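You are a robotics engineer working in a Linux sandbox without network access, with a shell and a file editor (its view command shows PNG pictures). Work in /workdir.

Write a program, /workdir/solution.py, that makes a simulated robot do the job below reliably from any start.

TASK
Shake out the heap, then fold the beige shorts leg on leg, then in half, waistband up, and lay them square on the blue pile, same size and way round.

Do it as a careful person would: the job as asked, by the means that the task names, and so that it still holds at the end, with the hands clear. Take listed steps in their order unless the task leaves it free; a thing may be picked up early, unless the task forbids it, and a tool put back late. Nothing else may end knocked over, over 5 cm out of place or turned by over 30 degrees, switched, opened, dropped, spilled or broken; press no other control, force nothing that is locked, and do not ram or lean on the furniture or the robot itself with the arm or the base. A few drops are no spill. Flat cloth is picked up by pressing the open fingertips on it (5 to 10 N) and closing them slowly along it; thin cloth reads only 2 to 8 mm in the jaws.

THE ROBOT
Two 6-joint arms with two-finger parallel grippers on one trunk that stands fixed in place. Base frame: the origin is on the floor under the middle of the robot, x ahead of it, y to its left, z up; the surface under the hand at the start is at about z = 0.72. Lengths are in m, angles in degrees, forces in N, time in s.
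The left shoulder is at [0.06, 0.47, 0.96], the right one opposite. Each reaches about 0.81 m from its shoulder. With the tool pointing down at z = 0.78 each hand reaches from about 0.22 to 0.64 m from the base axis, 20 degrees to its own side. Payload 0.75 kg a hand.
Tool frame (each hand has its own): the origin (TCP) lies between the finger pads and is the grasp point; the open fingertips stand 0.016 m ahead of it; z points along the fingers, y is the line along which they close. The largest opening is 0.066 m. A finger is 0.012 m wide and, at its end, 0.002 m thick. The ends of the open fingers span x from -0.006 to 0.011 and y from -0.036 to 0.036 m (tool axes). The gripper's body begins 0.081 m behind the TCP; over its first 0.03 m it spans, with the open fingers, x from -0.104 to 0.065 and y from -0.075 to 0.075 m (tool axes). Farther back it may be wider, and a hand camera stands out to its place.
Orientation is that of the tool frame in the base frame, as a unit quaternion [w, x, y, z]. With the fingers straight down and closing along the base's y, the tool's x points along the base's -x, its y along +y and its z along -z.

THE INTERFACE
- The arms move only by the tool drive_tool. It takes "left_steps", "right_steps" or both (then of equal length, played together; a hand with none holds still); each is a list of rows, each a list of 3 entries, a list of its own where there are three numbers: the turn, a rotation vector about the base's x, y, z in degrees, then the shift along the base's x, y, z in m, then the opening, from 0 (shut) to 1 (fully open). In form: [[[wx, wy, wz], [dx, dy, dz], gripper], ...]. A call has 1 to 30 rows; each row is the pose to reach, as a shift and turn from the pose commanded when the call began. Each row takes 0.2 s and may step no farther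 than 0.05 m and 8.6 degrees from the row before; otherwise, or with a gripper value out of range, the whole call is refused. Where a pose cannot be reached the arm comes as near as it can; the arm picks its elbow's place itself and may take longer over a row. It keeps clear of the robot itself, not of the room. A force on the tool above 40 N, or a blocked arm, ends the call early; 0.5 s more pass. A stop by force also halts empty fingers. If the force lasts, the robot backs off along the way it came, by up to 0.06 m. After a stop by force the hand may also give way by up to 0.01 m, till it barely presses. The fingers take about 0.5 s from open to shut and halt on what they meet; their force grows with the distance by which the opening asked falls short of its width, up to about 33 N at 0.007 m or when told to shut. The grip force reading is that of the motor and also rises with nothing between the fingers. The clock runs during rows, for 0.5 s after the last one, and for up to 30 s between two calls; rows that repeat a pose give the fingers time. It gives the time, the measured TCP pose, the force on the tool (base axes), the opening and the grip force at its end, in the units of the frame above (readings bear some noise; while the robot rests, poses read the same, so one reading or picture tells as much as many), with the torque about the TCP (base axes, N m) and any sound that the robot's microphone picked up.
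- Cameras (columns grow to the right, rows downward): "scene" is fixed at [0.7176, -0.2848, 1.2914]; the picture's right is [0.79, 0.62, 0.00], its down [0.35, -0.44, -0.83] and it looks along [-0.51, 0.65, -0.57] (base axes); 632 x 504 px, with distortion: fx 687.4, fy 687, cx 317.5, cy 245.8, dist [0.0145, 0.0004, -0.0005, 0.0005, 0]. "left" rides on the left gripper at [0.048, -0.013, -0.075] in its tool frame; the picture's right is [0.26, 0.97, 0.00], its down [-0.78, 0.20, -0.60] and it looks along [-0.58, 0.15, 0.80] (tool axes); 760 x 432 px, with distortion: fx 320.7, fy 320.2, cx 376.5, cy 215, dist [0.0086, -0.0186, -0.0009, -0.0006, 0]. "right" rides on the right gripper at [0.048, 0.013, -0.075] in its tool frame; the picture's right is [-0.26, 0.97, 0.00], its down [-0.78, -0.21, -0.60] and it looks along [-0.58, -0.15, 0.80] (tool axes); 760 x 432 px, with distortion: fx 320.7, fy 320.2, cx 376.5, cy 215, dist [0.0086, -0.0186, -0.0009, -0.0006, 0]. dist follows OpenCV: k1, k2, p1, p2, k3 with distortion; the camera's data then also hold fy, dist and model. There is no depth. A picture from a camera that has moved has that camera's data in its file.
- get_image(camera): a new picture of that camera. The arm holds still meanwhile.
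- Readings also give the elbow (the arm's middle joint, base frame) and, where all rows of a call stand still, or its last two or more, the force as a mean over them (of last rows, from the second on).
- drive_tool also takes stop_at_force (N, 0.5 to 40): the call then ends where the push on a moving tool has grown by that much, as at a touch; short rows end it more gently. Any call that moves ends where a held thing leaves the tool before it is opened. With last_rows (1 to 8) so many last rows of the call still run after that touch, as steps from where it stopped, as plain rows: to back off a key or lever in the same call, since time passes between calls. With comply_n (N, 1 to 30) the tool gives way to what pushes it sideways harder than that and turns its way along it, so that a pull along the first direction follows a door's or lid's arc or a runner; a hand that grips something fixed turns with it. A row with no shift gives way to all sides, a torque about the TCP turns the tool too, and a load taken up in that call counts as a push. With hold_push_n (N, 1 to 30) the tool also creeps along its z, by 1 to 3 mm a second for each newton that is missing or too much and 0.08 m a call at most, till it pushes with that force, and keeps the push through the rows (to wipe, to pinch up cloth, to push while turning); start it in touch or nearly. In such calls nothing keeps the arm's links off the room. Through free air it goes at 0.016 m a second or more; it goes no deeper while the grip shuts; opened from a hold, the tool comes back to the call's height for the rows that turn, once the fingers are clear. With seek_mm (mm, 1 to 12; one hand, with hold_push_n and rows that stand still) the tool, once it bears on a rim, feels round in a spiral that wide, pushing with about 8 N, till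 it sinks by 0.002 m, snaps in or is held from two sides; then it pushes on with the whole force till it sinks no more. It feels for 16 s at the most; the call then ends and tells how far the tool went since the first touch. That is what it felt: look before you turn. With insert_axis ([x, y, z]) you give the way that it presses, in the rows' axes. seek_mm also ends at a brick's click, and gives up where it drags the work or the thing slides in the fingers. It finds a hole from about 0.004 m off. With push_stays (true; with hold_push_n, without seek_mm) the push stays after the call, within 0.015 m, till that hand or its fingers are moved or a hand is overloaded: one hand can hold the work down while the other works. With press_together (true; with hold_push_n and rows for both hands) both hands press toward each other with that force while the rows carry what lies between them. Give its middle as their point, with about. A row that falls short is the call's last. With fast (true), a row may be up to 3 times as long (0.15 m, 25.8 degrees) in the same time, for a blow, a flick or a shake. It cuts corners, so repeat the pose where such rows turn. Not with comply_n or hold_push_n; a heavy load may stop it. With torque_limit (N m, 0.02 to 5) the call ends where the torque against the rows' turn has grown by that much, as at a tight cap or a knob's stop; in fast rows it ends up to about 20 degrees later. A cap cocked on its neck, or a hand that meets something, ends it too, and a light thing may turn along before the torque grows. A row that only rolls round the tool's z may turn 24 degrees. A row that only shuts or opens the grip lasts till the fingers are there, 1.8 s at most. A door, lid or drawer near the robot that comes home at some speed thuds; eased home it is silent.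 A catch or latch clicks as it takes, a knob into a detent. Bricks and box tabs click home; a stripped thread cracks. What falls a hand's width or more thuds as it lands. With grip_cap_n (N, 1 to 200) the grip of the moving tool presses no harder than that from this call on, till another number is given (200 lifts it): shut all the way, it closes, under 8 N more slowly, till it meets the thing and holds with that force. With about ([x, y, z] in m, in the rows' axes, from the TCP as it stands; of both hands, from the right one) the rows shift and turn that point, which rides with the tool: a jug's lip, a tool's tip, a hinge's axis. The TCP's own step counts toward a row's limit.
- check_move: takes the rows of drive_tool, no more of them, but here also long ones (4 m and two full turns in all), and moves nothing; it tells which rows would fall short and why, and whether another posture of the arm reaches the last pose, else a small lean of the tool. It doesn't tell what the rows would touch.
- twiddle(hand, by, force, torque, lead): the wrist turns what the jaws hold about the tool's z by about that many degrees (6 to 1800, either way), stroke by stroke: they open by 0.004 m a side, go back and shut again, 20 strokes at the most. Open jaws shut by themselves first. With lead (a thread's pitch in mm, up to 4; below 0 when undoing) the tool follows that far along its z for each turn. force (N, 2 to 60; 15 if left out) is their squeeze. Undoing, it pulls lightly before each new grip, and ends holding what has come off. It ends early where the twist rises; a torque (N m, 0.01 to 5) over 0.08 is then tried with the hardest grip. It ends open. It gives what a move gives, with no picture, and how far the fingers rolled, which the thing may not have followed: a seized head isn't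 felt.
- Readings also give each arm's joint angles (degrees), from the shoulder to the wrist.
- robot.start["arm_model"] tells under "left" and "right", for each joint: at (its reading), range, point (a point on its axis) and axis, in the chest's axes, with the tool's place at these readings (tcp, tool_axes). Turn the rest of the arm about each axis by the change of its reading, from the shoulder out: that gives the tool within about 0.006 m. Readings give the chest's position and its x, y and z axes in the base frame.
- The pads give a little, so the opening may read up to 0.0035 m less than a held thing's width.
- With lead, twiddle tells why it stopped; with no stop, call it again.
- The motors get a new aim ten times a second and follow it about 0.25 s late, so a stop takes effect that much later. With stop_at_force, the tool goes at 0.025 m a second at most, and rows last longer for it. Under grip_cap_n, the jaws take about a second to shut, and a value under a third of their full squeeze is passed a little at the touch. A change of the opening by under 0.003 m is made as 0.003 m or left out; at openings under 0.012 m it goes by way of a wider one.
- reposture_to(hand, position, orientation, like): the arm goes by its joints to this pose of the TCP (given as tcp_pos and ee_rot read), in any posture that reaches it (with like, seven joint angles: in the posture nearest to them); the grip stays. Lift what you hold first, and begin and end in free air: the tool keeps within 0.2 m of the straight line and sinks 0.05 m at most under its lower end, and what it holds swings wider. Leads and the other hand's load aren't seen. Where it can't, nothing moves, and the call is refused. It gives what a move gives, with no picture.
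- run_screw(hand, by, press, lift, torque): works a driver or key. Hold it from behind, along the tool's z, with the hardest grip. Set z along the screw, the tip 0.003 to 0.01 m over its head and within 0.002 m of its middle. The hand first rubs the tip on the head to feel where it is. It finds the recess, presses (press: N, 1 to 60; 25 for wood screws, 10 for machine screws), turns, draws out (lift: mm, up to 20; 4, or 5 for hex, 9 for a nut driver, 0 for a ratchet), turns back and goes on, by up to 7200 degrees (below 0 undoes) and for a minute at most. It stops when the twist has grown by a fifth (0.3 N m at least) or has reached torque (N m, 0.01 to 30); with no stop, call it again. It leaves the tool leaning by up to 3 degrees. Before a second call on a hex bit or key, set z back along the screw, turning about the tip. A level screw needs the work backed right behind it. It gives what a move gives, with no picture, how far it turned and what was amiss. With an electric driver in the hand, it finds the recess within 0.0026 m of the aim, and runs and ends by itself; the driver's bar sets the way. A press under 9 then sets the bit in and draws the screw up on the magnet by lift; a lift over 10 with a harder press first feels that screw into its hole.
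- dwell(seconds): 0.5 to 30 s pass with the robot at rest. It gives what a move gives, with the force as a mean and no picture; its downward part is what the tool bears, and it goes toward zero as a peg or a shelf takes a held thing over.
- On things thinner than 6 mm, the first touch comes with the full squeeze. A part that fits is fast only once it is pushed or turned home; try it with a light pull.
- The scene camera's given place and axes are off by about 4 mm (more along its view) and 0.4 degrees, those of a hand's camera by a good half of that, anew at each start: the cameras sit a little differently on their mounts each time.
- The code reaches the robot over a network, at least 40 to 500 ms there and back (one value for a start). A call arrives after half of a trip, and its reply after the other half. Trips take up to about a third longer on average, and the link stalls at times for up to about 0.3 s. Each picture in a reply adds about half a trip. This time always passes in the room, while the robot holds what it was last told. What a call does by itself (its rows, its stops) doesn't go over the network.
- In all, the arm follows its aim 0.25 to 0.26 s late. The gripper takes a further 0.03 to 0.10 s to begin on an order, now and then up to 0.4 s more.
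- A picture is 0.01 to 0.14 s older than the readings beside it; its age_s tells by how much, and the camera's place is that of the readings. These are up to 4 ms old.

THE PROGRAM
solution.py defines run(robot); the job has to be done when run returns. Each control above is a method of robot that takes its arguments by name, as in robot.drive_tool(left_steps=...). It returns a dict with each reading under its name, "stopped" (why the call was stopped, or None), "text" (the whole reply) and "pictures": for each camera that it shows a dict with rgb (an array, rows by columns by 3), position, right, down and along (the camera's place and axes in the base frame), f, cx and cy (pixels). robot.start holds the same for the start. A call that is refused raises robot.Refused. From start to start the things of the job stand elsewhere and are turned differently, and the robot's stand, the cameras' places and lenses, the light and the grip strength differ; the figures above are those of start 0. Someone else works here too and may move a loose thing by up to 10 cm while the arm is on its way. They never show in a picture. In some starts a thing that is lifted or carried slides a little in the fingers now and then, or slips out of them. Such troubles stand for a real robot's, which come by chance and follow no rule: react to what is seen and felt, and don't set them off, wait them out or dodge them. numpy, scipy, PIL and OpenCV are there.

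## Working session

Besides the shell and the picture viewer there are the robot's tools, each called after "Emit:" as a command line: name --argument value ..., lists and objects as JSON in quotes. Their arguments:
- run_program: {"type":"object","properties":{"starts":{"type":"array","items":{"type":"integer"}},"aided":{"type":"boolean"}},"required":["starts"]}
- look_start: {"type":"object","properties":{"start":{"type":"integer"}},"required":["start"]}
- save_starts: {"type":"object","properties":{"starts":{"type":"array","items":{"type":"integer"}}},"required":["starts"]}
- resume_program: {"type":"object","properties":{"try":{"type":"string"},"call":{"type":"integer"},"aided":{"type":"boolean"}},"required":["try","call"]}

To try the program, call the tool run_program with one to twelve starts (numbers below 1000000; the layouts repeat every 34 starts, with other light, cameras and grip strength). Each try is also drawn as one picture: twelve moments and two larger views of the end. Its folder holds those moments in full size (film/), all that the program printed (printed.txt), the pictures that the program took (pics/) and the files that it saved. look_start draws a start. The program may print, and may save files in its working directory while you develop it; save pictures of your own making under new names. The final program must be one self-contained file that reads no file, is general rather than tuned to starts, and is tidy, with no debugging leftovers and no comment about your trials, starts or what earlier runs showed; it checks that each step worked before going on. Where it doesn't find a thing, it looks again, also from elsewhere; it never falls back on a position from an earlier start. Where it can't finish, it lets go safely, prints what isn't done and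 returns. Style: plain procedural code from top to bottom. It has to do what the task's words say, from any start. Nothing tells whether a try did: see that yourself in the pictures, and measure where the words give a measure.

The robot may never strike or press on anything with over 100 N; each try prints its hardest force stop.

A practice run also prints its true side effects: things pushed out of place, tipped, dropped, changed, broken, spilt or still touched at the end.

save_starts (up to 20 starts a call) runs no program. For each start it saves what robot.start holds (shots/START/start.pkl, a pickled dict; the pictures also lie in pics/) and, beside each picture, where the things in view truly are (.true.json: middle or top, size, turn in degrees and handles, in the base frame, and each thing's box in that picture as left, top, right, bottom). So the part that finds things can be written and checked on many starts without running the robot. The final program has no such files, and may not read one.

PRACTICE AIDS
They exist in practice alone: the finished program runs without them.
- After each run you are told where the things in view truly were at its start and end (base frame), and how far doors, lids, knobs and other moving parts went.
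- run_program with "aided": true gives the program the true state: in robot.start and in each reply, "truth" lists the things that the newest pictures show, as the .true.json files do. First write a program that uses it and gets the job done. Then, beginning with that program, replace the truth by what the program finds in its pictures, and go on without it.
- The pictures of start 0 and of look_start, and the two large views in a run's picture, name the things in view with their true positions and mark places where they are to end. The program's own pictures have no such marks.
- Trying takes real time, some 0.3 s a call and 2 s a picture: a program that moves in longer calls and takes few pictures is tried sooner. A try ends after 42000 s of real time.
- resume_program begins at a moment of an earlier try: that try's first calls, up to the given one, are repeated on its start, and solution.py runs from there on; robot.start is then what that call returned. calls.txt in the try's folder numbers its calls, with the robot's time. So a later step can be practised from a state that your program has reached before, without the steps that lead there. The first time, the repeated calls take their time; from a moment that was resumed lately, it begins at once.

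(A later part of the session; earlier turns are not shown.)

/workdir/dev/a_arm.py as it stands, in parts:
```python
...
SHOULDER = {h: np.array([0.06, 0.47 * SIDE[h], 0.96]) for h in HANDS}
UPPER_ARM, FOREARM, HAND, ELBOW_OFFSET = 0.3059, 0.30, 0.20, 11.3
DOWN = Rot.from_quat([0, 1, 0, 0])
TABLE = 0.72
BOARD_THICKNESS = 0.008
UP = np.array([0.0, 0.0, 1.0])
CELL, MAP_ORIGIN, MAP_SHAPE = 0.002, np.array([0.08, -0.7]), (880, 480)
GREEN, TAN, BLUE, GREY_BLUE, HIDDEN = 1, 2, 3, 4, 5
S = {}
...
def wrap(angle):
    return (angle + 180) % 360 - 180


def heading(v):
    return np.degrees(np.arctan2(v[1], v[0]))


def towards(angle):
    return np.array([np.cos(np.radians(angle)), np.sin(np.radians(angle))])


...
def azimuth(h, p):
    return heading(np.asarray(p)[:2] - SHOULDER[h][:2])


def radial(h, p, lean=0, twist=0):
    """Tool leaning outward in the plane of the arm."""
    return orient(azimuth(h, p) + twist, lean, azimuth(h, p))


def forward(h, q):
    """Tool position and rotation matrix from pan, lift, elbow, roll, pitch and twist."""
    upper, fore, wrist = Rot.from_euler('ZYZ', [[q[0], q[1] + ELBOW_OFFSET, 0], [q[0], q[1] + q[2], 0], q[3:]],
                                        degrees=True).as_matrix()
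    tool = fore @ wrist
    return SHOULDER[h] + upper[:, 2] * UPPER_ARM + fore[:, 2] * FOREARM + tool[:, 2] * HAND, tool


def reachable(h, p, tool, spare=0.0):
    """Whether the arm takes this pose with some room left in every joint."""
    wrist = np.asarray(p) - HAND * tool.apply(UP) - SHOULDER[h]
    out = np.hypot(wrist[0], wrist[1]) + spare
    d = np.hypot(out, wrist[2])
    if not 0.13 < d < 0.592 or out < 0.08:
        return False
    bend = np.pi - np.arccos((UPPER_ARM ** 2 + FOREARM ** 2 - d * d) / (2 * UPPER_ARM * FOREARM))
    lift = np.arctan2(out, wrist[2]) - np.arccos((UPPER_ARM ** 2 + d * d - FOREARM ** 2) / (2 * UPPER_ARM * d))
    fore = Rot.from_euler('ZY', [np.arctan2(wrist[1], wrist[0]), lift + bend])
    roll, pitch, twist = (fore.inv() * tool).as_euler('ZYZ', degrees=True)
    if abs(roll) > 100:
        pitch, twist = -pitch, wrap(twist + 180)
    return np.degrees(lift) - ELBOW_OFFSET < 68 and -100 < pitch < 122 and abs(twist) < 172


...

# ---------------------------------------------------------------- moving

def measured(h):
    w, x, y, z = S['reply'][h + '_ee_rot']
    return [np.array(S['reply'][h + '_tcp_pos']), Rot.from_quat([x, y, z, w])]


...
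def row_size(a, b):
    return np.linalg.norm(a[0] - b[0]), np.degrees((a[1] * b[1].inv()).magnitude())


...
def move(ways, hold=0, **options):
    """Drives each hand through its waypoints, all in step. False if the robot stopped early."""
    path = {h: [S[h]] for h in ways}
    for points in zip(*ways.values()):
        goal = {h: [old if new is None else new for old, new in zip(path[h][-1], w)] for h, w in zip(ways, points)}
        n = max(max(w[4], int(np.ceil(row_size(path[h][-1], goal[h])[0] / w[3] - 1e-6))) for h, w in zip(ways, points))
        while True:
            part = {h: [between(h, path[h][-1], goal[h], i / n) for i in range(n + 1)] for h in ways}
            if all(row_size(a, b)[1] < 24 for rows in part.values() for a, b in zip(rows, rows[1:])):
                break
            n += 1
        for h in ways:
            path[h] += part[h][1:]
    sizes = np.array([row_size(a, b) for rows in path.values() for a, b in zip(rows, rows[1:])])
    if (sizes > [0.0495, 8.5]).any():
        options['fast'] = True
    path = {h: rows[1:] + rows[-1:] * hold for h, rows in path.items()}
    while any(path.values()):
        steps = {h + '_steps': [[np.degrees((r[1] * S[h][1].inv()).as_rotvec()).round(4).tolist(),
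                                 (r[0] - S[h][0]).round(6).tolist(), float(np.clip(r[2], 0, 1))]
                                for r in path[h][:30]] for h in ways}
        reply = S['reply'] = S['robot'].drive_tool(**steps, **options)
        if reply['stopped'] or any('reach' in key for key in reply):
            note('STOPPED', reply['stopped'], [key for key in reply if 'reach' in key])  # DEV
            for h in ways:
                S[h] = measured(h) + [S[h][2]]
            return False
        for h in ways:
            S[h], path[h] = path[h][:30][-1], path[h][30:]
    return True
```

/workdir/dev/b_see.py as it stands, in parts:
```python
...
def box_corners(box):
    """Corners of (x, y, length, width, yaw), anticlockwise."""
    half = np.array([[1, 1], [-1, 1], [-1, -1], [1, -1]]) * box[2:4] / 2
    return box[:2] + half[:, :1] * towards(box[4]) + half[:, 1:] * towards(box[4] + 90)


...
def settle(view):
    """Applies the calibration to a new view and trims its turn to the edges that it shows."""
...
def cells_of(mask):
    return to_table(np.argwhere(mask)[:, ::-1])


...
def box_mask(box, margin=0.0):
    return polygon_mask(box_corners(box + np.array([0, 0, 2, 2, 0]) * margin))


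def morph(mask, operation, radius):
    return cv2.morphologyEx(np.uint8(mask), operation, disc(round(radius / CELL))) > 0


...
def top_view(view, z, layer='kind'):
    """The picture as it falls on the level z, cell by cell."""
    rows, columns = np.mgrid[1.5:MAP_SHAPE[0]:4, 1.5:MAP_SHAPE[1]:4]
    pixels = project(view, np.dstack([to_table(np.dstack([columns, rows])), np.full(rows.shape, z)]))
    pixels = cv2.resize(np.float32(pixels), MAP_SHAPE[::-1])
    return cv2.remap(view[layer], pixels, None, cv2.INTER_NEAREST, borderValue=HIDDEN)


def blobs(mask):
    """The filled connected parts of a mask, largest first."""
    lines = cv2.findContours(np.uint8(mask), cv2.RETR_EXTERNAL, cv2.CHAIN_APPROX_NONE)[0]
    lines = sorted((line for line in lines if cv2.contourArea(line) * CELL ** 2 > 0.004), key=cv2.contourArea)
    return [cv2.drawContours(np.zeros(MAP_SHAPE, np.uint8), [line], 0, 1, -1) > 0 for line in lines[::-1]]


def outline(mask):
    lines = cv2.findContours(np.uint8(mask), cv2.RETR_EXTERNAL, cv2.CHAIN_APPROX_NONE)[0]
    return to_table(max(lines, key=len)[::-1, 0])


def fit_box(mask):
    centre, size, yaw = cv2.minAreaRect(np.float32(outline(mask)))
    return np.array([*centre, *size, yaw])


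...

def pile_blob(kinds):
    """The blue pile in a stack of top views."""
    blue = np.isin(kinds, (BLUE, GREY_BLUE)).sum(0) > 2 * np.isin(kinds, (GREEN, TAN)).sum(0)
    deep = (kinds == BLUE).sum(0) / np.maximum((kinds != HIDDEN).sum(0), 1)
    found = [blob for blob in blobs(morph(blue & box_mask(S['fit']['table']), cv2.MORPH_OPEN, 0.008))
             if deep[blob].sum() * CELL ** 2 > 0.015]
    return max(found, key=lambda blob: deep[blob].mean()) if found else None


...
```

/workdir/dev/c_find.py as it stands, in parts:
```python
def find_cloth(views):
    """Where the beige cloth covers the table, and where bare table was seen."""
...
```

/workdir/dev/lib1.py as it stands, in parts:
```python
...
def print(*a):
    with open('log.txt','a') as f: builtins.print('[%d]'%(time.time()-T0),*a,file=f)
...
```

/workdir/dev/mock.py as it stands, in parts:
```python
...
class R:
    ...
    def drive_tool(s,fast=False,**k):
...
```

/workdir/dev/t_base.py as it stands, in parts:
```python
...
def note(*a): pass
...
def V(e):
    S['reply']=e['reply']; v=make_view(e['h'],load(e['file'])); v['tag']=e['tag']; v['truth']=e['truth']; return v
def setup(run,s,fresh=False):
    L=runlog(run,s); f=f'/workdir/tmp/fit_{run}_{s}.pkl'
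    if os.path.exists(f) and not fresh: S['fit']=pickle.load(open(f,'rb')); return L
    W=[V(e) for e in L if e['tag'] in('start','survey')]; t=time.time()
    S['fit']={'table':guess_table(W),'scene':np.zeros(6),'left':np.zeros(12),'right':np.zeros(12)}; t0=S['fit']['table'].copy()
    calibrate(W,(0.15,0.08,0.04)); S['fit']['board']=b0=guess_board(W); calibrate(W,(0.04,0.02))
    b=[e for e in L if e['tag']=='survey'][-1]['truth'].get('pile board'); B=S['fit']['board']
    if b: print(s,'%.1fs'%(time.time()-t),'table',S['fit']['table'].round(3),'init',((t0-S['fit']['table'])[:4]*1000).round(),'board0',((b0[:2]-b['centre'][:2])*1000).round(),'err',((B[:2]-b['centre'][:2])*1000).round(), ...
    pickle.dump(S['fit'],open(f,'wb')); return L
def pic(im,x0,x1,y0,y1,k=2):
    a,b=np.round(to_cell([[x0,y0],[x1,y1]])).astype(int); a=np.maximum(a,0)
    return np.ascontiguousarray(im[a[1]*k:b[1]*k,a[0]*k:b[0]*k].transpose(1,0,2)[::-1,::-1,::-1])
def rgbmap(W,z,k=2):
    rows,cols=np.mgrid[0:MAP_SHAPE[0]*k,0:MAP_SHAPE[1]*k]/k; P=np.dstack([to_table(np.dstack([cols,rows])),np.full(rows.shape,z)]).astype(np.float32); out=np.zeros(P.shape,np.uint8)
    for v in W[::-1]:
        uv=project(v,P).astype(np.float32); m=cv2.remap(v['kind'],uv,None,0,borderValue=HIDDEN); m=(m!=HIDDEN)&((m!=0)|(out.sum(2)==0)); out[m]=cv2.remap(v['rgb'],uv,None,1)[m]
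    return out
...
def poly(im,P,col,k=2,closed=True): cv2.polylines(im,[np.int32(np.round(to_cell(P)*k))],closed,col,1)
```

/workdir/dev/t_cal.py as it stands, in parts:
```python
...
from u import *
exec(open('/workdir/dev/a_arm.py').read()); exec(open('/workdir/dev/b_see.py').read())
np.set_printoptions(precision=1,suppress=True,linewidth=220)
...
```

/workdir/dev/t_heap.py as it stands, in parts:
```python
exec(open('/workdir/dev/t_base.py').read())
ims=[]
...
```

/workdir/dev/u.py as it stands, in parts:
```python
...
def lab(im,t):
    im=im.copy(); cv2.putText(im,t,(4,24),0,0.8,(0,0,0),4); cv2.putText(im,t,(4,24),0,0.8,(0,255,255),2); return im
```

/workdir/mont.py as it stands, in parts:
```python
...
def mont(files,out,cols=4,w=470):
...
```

View /workdir/tmp/a.png

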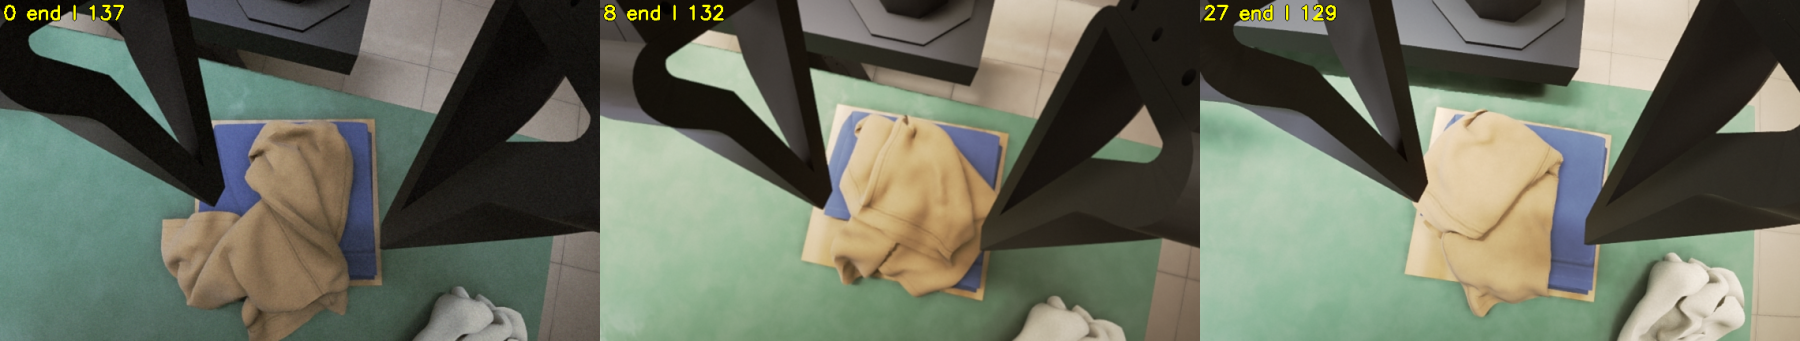

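```bash
cd /workdir; cp dev/a_arm.py dev/a_arm_old.py; python3 - <<'E'
s=open('dev/a_arm.py').read()
a=s.index('def reachable('); b=s.index('# ---------------------------------------------------------------- moving')
s=s[:a]+'''def inverse(h, p, tool):
    """The joint angles of a pose, and the wrist's place as seen from the shoulder."""
    wrist = np.asarray(p) - HAND * tool.apply(UP) - SHOULDER[h]
    d = np.clip(np.linalg.norm(wrist), 0.1, 0.6)
    bend = 180 - np.degrees(np.arccos((UPPER_ARM ** 2 + FOREARM ** 2 - d * d) / (2 * UPPER_ARM * FOREARM)))
    lift = np.degrees(np.arctan2(np.hypot(*wrist[:2]), wrist[2])
                      - np.arccos((UPPER_ARM ** 2 + d * d - FOREARM ** 2) / (2 * UPPER_ARM * d)))
    fore = Rot.from_euler('ZY', [heading(wrist), lift + bend], degrees=True)
    roll, pitch, twist = (fore.inv() * tool).as_euler('ZYZ', degrees=True)
    if abs(roll) > 100:
        roll, pitch, twist = wrap(roll + 180), -pitch, wrap(twist + 180)
    return np.array([heading(wrist), lift - ELBOW_OFFSET, bend + ELBOW_OFFSET, roll, pitch, twist]), wrist


def reachable(h, p, tool, spare=0.0):
    """Whether the arm takes this pose with some room left in every joint."""
    q, wrist = inverse(h, p, tool)
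    out = np.hypot(*wrist[:2]) + spare
    return 0.13 < np.hypot(out, wrist[2]) < 0.592 and out > 0.08 and q[1] < 68 and -100 < q[4] < 120 and abs(q[5]) < 170


def reach_pose(h, tip, yaw, least_lean=0):
    """Pose with the fingertips at tip and the least outward lean; tip is drawn in if no lean reaches it."""
    tip = np.array(tip, float)
    twist = np.clip(yaw - azimuth(h, tip), -165, 165)
    for _ in range(60):
        for lean in range(least_lean, max(least_lean, 45 if tip[2] < 0.83 else 90) + 1, 3):
            tool = radial(h, tip, lean, twist)
            p = tip - GRIP_DEPTH * tool.apply(UP)
            if reachable(h, p, tool, 0.012):
                return p, tool
        tip[:2] -= 0.008 * towards(azimuth(h, tip))
    return p, tool


def with_errors(h, p, tool, sign):
    """A pose as read turned into the true one (sign 1), or the other way round (sign -1)."""
    q = inverse(h, p, tool)[0]
    before, after = forward(h, q), forward(h, q + sign * S['fit'][h][6:])
    return [p + after[0] - before[0], Rot.from_matrix(after[1] @ before[1].T) * tool]


'''+s[b:]
s=s.replace('''def measured(h):
    w, x, y, z = S['reply'][h + '_ee_rot']
    return [np.array(S['reply'][h + '_tcp_pos']), Rot.from_quat([x, y, z, w])]
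''','''def reading(h):
    w, x, y, z = S['reply'][h + '_ee_rot']
    return [np.array(S['reply'][h + '_tcp_pos']), Rot.from_quat([x, y, z, w])]


def measured(h):
    return with_errors(h, *reading(h), 1)


def fingertip(h):
    p, tool = measured(h)
    return p + GRIP_DEPTH * tool.apply(UP)
''')
s=s.replace("DOWN = Rot","TIP_DEPTH, GRIP_DEPTH, HALF_OPENING = 0.016, 0.012, 0.033\nDOWN = Rot").replace("BOARD_THICKNESS = 0.008","BOARD_THICKNESS, PILE_HEIGHT = 0.008, 0.04")
a=s.index("    sizes = np.array([row_size")
s=s[:a]+'''    path = {h: rows[1:] + rows[-1:] * hold for h, rows in path.items()}
    while any(path.values()):
        sent = {h: [S['sent'][h]] + [with_errors(h, *r[:2], -1) + r[2:] for r in path[h][:30]] for h in ways}
        sizes = np.array([row_size(a, b) for rows in sent.values() for a, b in zip(rows, rows[1:])])
        pace = {'fast': True} if (sizes > [0.0495, 8.5]).any() else {}
        steps = {h + '_steps': [[np.degrees((r[1] * rows[0][1].inv()).as_rotvec()).round(4).tolist(),
                                 (r[0] - rows[0][0]).round(6).tolist(), float(np.clip(r[2], 0, 1))] for r in rows[1:]]
                 for h, rows in sent.items()}
        reply = S['reply'] = S['robot'].drive_tool(**steps, **pace, **options)
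        if reply['stopped'] or any('reach' in key for key in reply):
            note('STOPPED', reply['stopped'], [(key[:5], reply[key]) for key in reply if 'reach' in key])  # DEV
            for h in ways:
                S[h], S['sent'][h] = measured(h) + [S[h][2]], reading(h)
            return False
        for h in ways:
            S[h], S['sent'][h], path[h] = path[h][:30][-1], sent[h][-1], path[h][30:]
    return True
'''
s=s.replace("row_size(a, b)[1] < 24","row_size(a, b)[1] < 21")
open('dev/a_arm.py','w').write(s)

s=open('dev/b_see.py').read()
a=s.index('def pile_blob(')
s=s[:a].rstrip()+'\n'
s=s.replace('''    centre, size, yaw = cv2.minAreaRect(np.float32(outline(mask)))
    return np.array([*centre, *size, yaw])''','''    """The smallest box around a mask, its length running away from the robot."""
    centre, size, yaw = cv2.minAreaRect(np.float32(outline(mask)))
    quarters = round(yaw / 90)
    return np.array([*centre, *np.roll(size, quarters) + CELL, yaw - 90 * quarters])''')
s+='''

def find_pile(views):
    """The box around the top of the blue pile, or None."""
    kinds = np.array([top_view(view, TABLE + PILE_HEIGHT - 0.005) for view in views])
    blue = np.isin(kinds, (BLUE, GREY_BLUE)).sum(0) > 2 * np.isin(kinds, (GREEN, TAN)).sum(0)
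    deep = (kinds == BLUE).sum(0) / np.maximum((kinds != HIDDEN).sum(0), 1)
    found = [blob for blob in blobs(morph(blue & box_mask(S['fit']['table']), cv2.MORPH_OPEN, 0.008))
             if deep[blob].sum() * CELL ** 2 > 0.015]
    return fit_box(max(found, key=lambda blob: deep[blob].mean())) if found else None


def guess_board(views, pile):
    """A first box around the board under the pile."""
    kinds = np.array([top_view(view, TABLE + BOARD_THICKNESS) for view in views])
    wood = (kinds == TAN).sum(0) > np.maximum(2 * (kinds == GREEN).sum(0), 0.2 * (kinds != HIDDEN).sum(0))
    board = morph(wood & box_mask(pile, 0.035) | box_mask(pile, 0.004), cv2.MORPH_CLOSE, 0.01)
    return fit_box(morph(board, cv2.MORPH_OPEN, 0.06))
'''
open('dev/b_see.py','w').write(s)
s=open('dev/t_base.py').read()
s=s.replace("S['fit']['board']=b0=guess_board(W)","S['fit']['board']=b0=guess_board(W,find_pile(W))")
open('dev/t_base.py','w').write(s)
E
cat >> dev/c_find.py <<'E'


def find_clutter(views, cloth):
    """What stands on the table to the right of the cloth."""
    kinds = np.array([top_view(view, TABLE + CLUTTER_HEIGHT) for view in views])
    other = np.isin(kinds, (0, BLUE, GREY_BLUE)).sum(0) > 3 * np.isin(kinds, (GREEN, TAN)).sum(0) + 1
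    found = blobs(morph(other & box_mask(S['fit']['table'], -0.06), cv2.MORPH_OPEN, 0.02))
    middle = cells_of(cloth)[:, 1].mean()
    return np.any([np.zeros(MAP_SHAPE, bool)] + [blob for blob in found if cells_of(blob)[:, 1].max() < middle], 0)
E
sed -i 's/^BOARD_THICKNESS, PILE_HEIGHT = .*/BOARD_THICKNESS, PILE_HEIGHT, CLUTTER_HEIGHT = 0.008, 0.04, 0.09/' dev/a_arm.py
cat > dev/t_x.py <<'E'
exec(open('/workdir/dev/t_base.py').read())
ims=[]
for s in [0,1,6,8,12,14,10,21,3,5,17,27]:
    L=setup(9,s,True); W=[settle(V(e)) for e in L if e['tag'] in('start','survey')]
    T=W[-1]['truth']; cloth,bare=find_cloth(W); cl=find_clutter(W,cloth); pile=find_pile(W); p1=find_pile([W[-4]]); P=T['folded blue shorts']
    b=T['work basket']; c=box_corners(np.array([*b['centre'][:2],0.29,0.22,b['yaw']]))
    print('    pile',((pile[:2]-P['centre'][:2])*1000).round(),(pile[2:4]*1000).round(),round(pile[4]-P['yaw']-90,1),'one',((p1[:2]-P['centre'][:2])*1000).round(),(p1[2:4]*1000).round(),round(p1[4]-P['yaw']-90,1),'basket',round(cells_of(cl)[:,1].max()-c[:,1].max(),3) if cl.any() else None)
    im=rgbmap(W[::-1],0.726); poly(im,outline(cloth),(255,0,0)); poly(im,box_corners(pile),(255,255,0)); poly(im,box_corners(S['fit']['board']),(255,0,255)); poly(im,c,(0,255,255))
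    for k in blobs(cl): poly(im,outline(k),(255,255,255))
    ims.append(lab(pic(im,0.1,1.0,-0.6,0.9),str(s)))
mont(ims,'/workdir/tmp/a.png',3,600)
E
python3 dev/t_x.py
```

```text
0 4.5s table [ 0.58  0.32  0.8   1.47 -0.26] init [ 35. -27.  33.  31.] board0 [-4. -2.] err [-4. -1.] [312. 344.] -0.0
    pile [-8.  2.] [274. 312.] -2.4 one [-9.  0.] [276. 302.] -4.0 basket -0.002
1 4.0s table [ 0.54  0.32  0.81  1.49 -1.02] init [ 8. 26. 36.  0.] board0 [6. 4.] err [ 8. -1.] [313. 343.] -0.1
    pile [4. 3.] [278. 315.] -4.4 one [9. 0.] [278. 309.] -1.7 basket 0.003
6 4.2s table [ 0.54  0.42  0.81  1.48 -0.85] init [ 14.  15.  15. 124.] board0 [3. 6.] err [ 4. 10.] [313. 366.] -0.3
    pile [2. 5.] [275. 320.] -5.0 one [-43. -87.] [283. 162.] -39.1 basket -0.006
8 4.5s table [ 0.58  0.26  0.8   1.47 -0.33] init [25. 27. 38. 76.] board0 [  0. -12.] err [-0. -7.] [310. 335.] -0.1
    pile [-5. -1.] [273. 313.] -3.1 one [-36. -33.] [313. 259.] -24.9 basket 0.007
12 3.5s table [0.58 0.23 0.8  1.48 0.57] init [ 14.  47.  34. 131.] board0 [ 1. -1.] err [-5.  1.] [312. 341.] 0.2
    pile [-6.  3.] [276. 312.] -1.1 one [-3. 11.] [279. 295.] -1.0 basket -0.003
14 4.0s table [0.58 0.32 0.8  1.48 0.31] init [-19. -63. -26. -39.] board0 [2. 3.] err [0. 5.] [311. 342.] 0.0Traceback (most recent call last):
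  File "/workdir/dev/t_x.py", line 6, in <module>
    b=T['work basket']; c=box_corners(np.array([*b['centre'][:2],0.29,0.22,b['yaw']]))
      ~^^^^^^^^^^^^^^^
KeyError: 'work basket'
```

View /workdir/tmp/a.png

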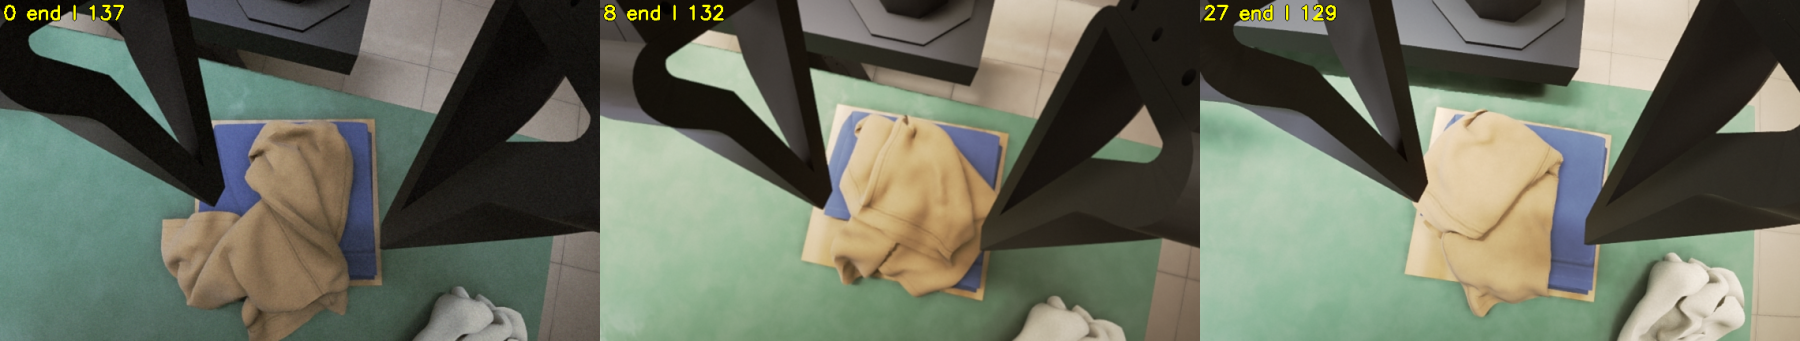

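```bash
cd /workdir; sed -i "s/b=T\['work basket'\]/b=L[-1]['truth'].get('work basket',P)/; s/setup(9,s,True)/setup(9,s,s not in (0,1,6,8,12,14))/" dev/t_x.py; python3 dev/t_x.py | tail -13
```

```text
    pile [-3.  6.] [271. 308.] -1.1 one [-4.  6.] [276. 301.] -3.2 basket 0.074
10 4.7s table [0.58 0.28 0.8  1.49 0.84] init [ 12. -10.  15.  -9.] board0 [-4.  3.] err [-7.  6.] [312. 342.] 0.6
    pile [-9.  9.] [274. 310.] -0.3 one [-7. 11.] [278. 308.] -1.0 basket 0.008
21 4.4s table [0.53 0.38 0.8  1.48 0.34] init [ 13. -69.   5. -22.] board0 [-1. -7.] err [-4.  5.] [312. 342.] 0.9
    pile [-6.  7.] [274. 313.] -1.0 one [-5. 10.] [275. 310.] -2.1 basket 0.001
3 5.2s table [ 0.58  0.17  0.8   1.48 -0.03] init [-21.  37.  33.  19.] board0 [ 1. -0.] err [ 2. -0.] [310. 341.] 0.2
    pile [-2.  4.] [273. 308.] -1.0 one [0. 5.] [276. 307.] -1.0 basket 0.054
5 5.8s table [ 0.58  0.17  0.8   1.47 -0.21] init [-7. -9. 17. 59.] board0 [ 2. -3.] err [ 1. -2.] [308. 338.] -0.2
    pile [-0.  0.] [272. 310.] -1.3 one [ 8. 20.] [273. 273.] -1.7 basket -0.005
17 5.7s table [0.58 0.17 0.8  1.48 0.12] init [  9. -12.  23.   7.] board0 [-1. -0.] err [-3.  1.] [311. 342.] 0.2
    pile [-4.  4.] [275. 312.] -0.7 one [ 2. 27.] [277. 268.] -0.9 basket -0.008
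27 3.8s table [0.54 0.27 0.79 1.48 0.14] init [ 10. -39.  62. -32.] board0 [-1. -3.] err [-2. 11.] [311. 356.] 0.2
    pile [-4.  5.] [274. 317.] -0.7 one [-6.  6.] [280. 302.] -3.6 basket 0.007
```

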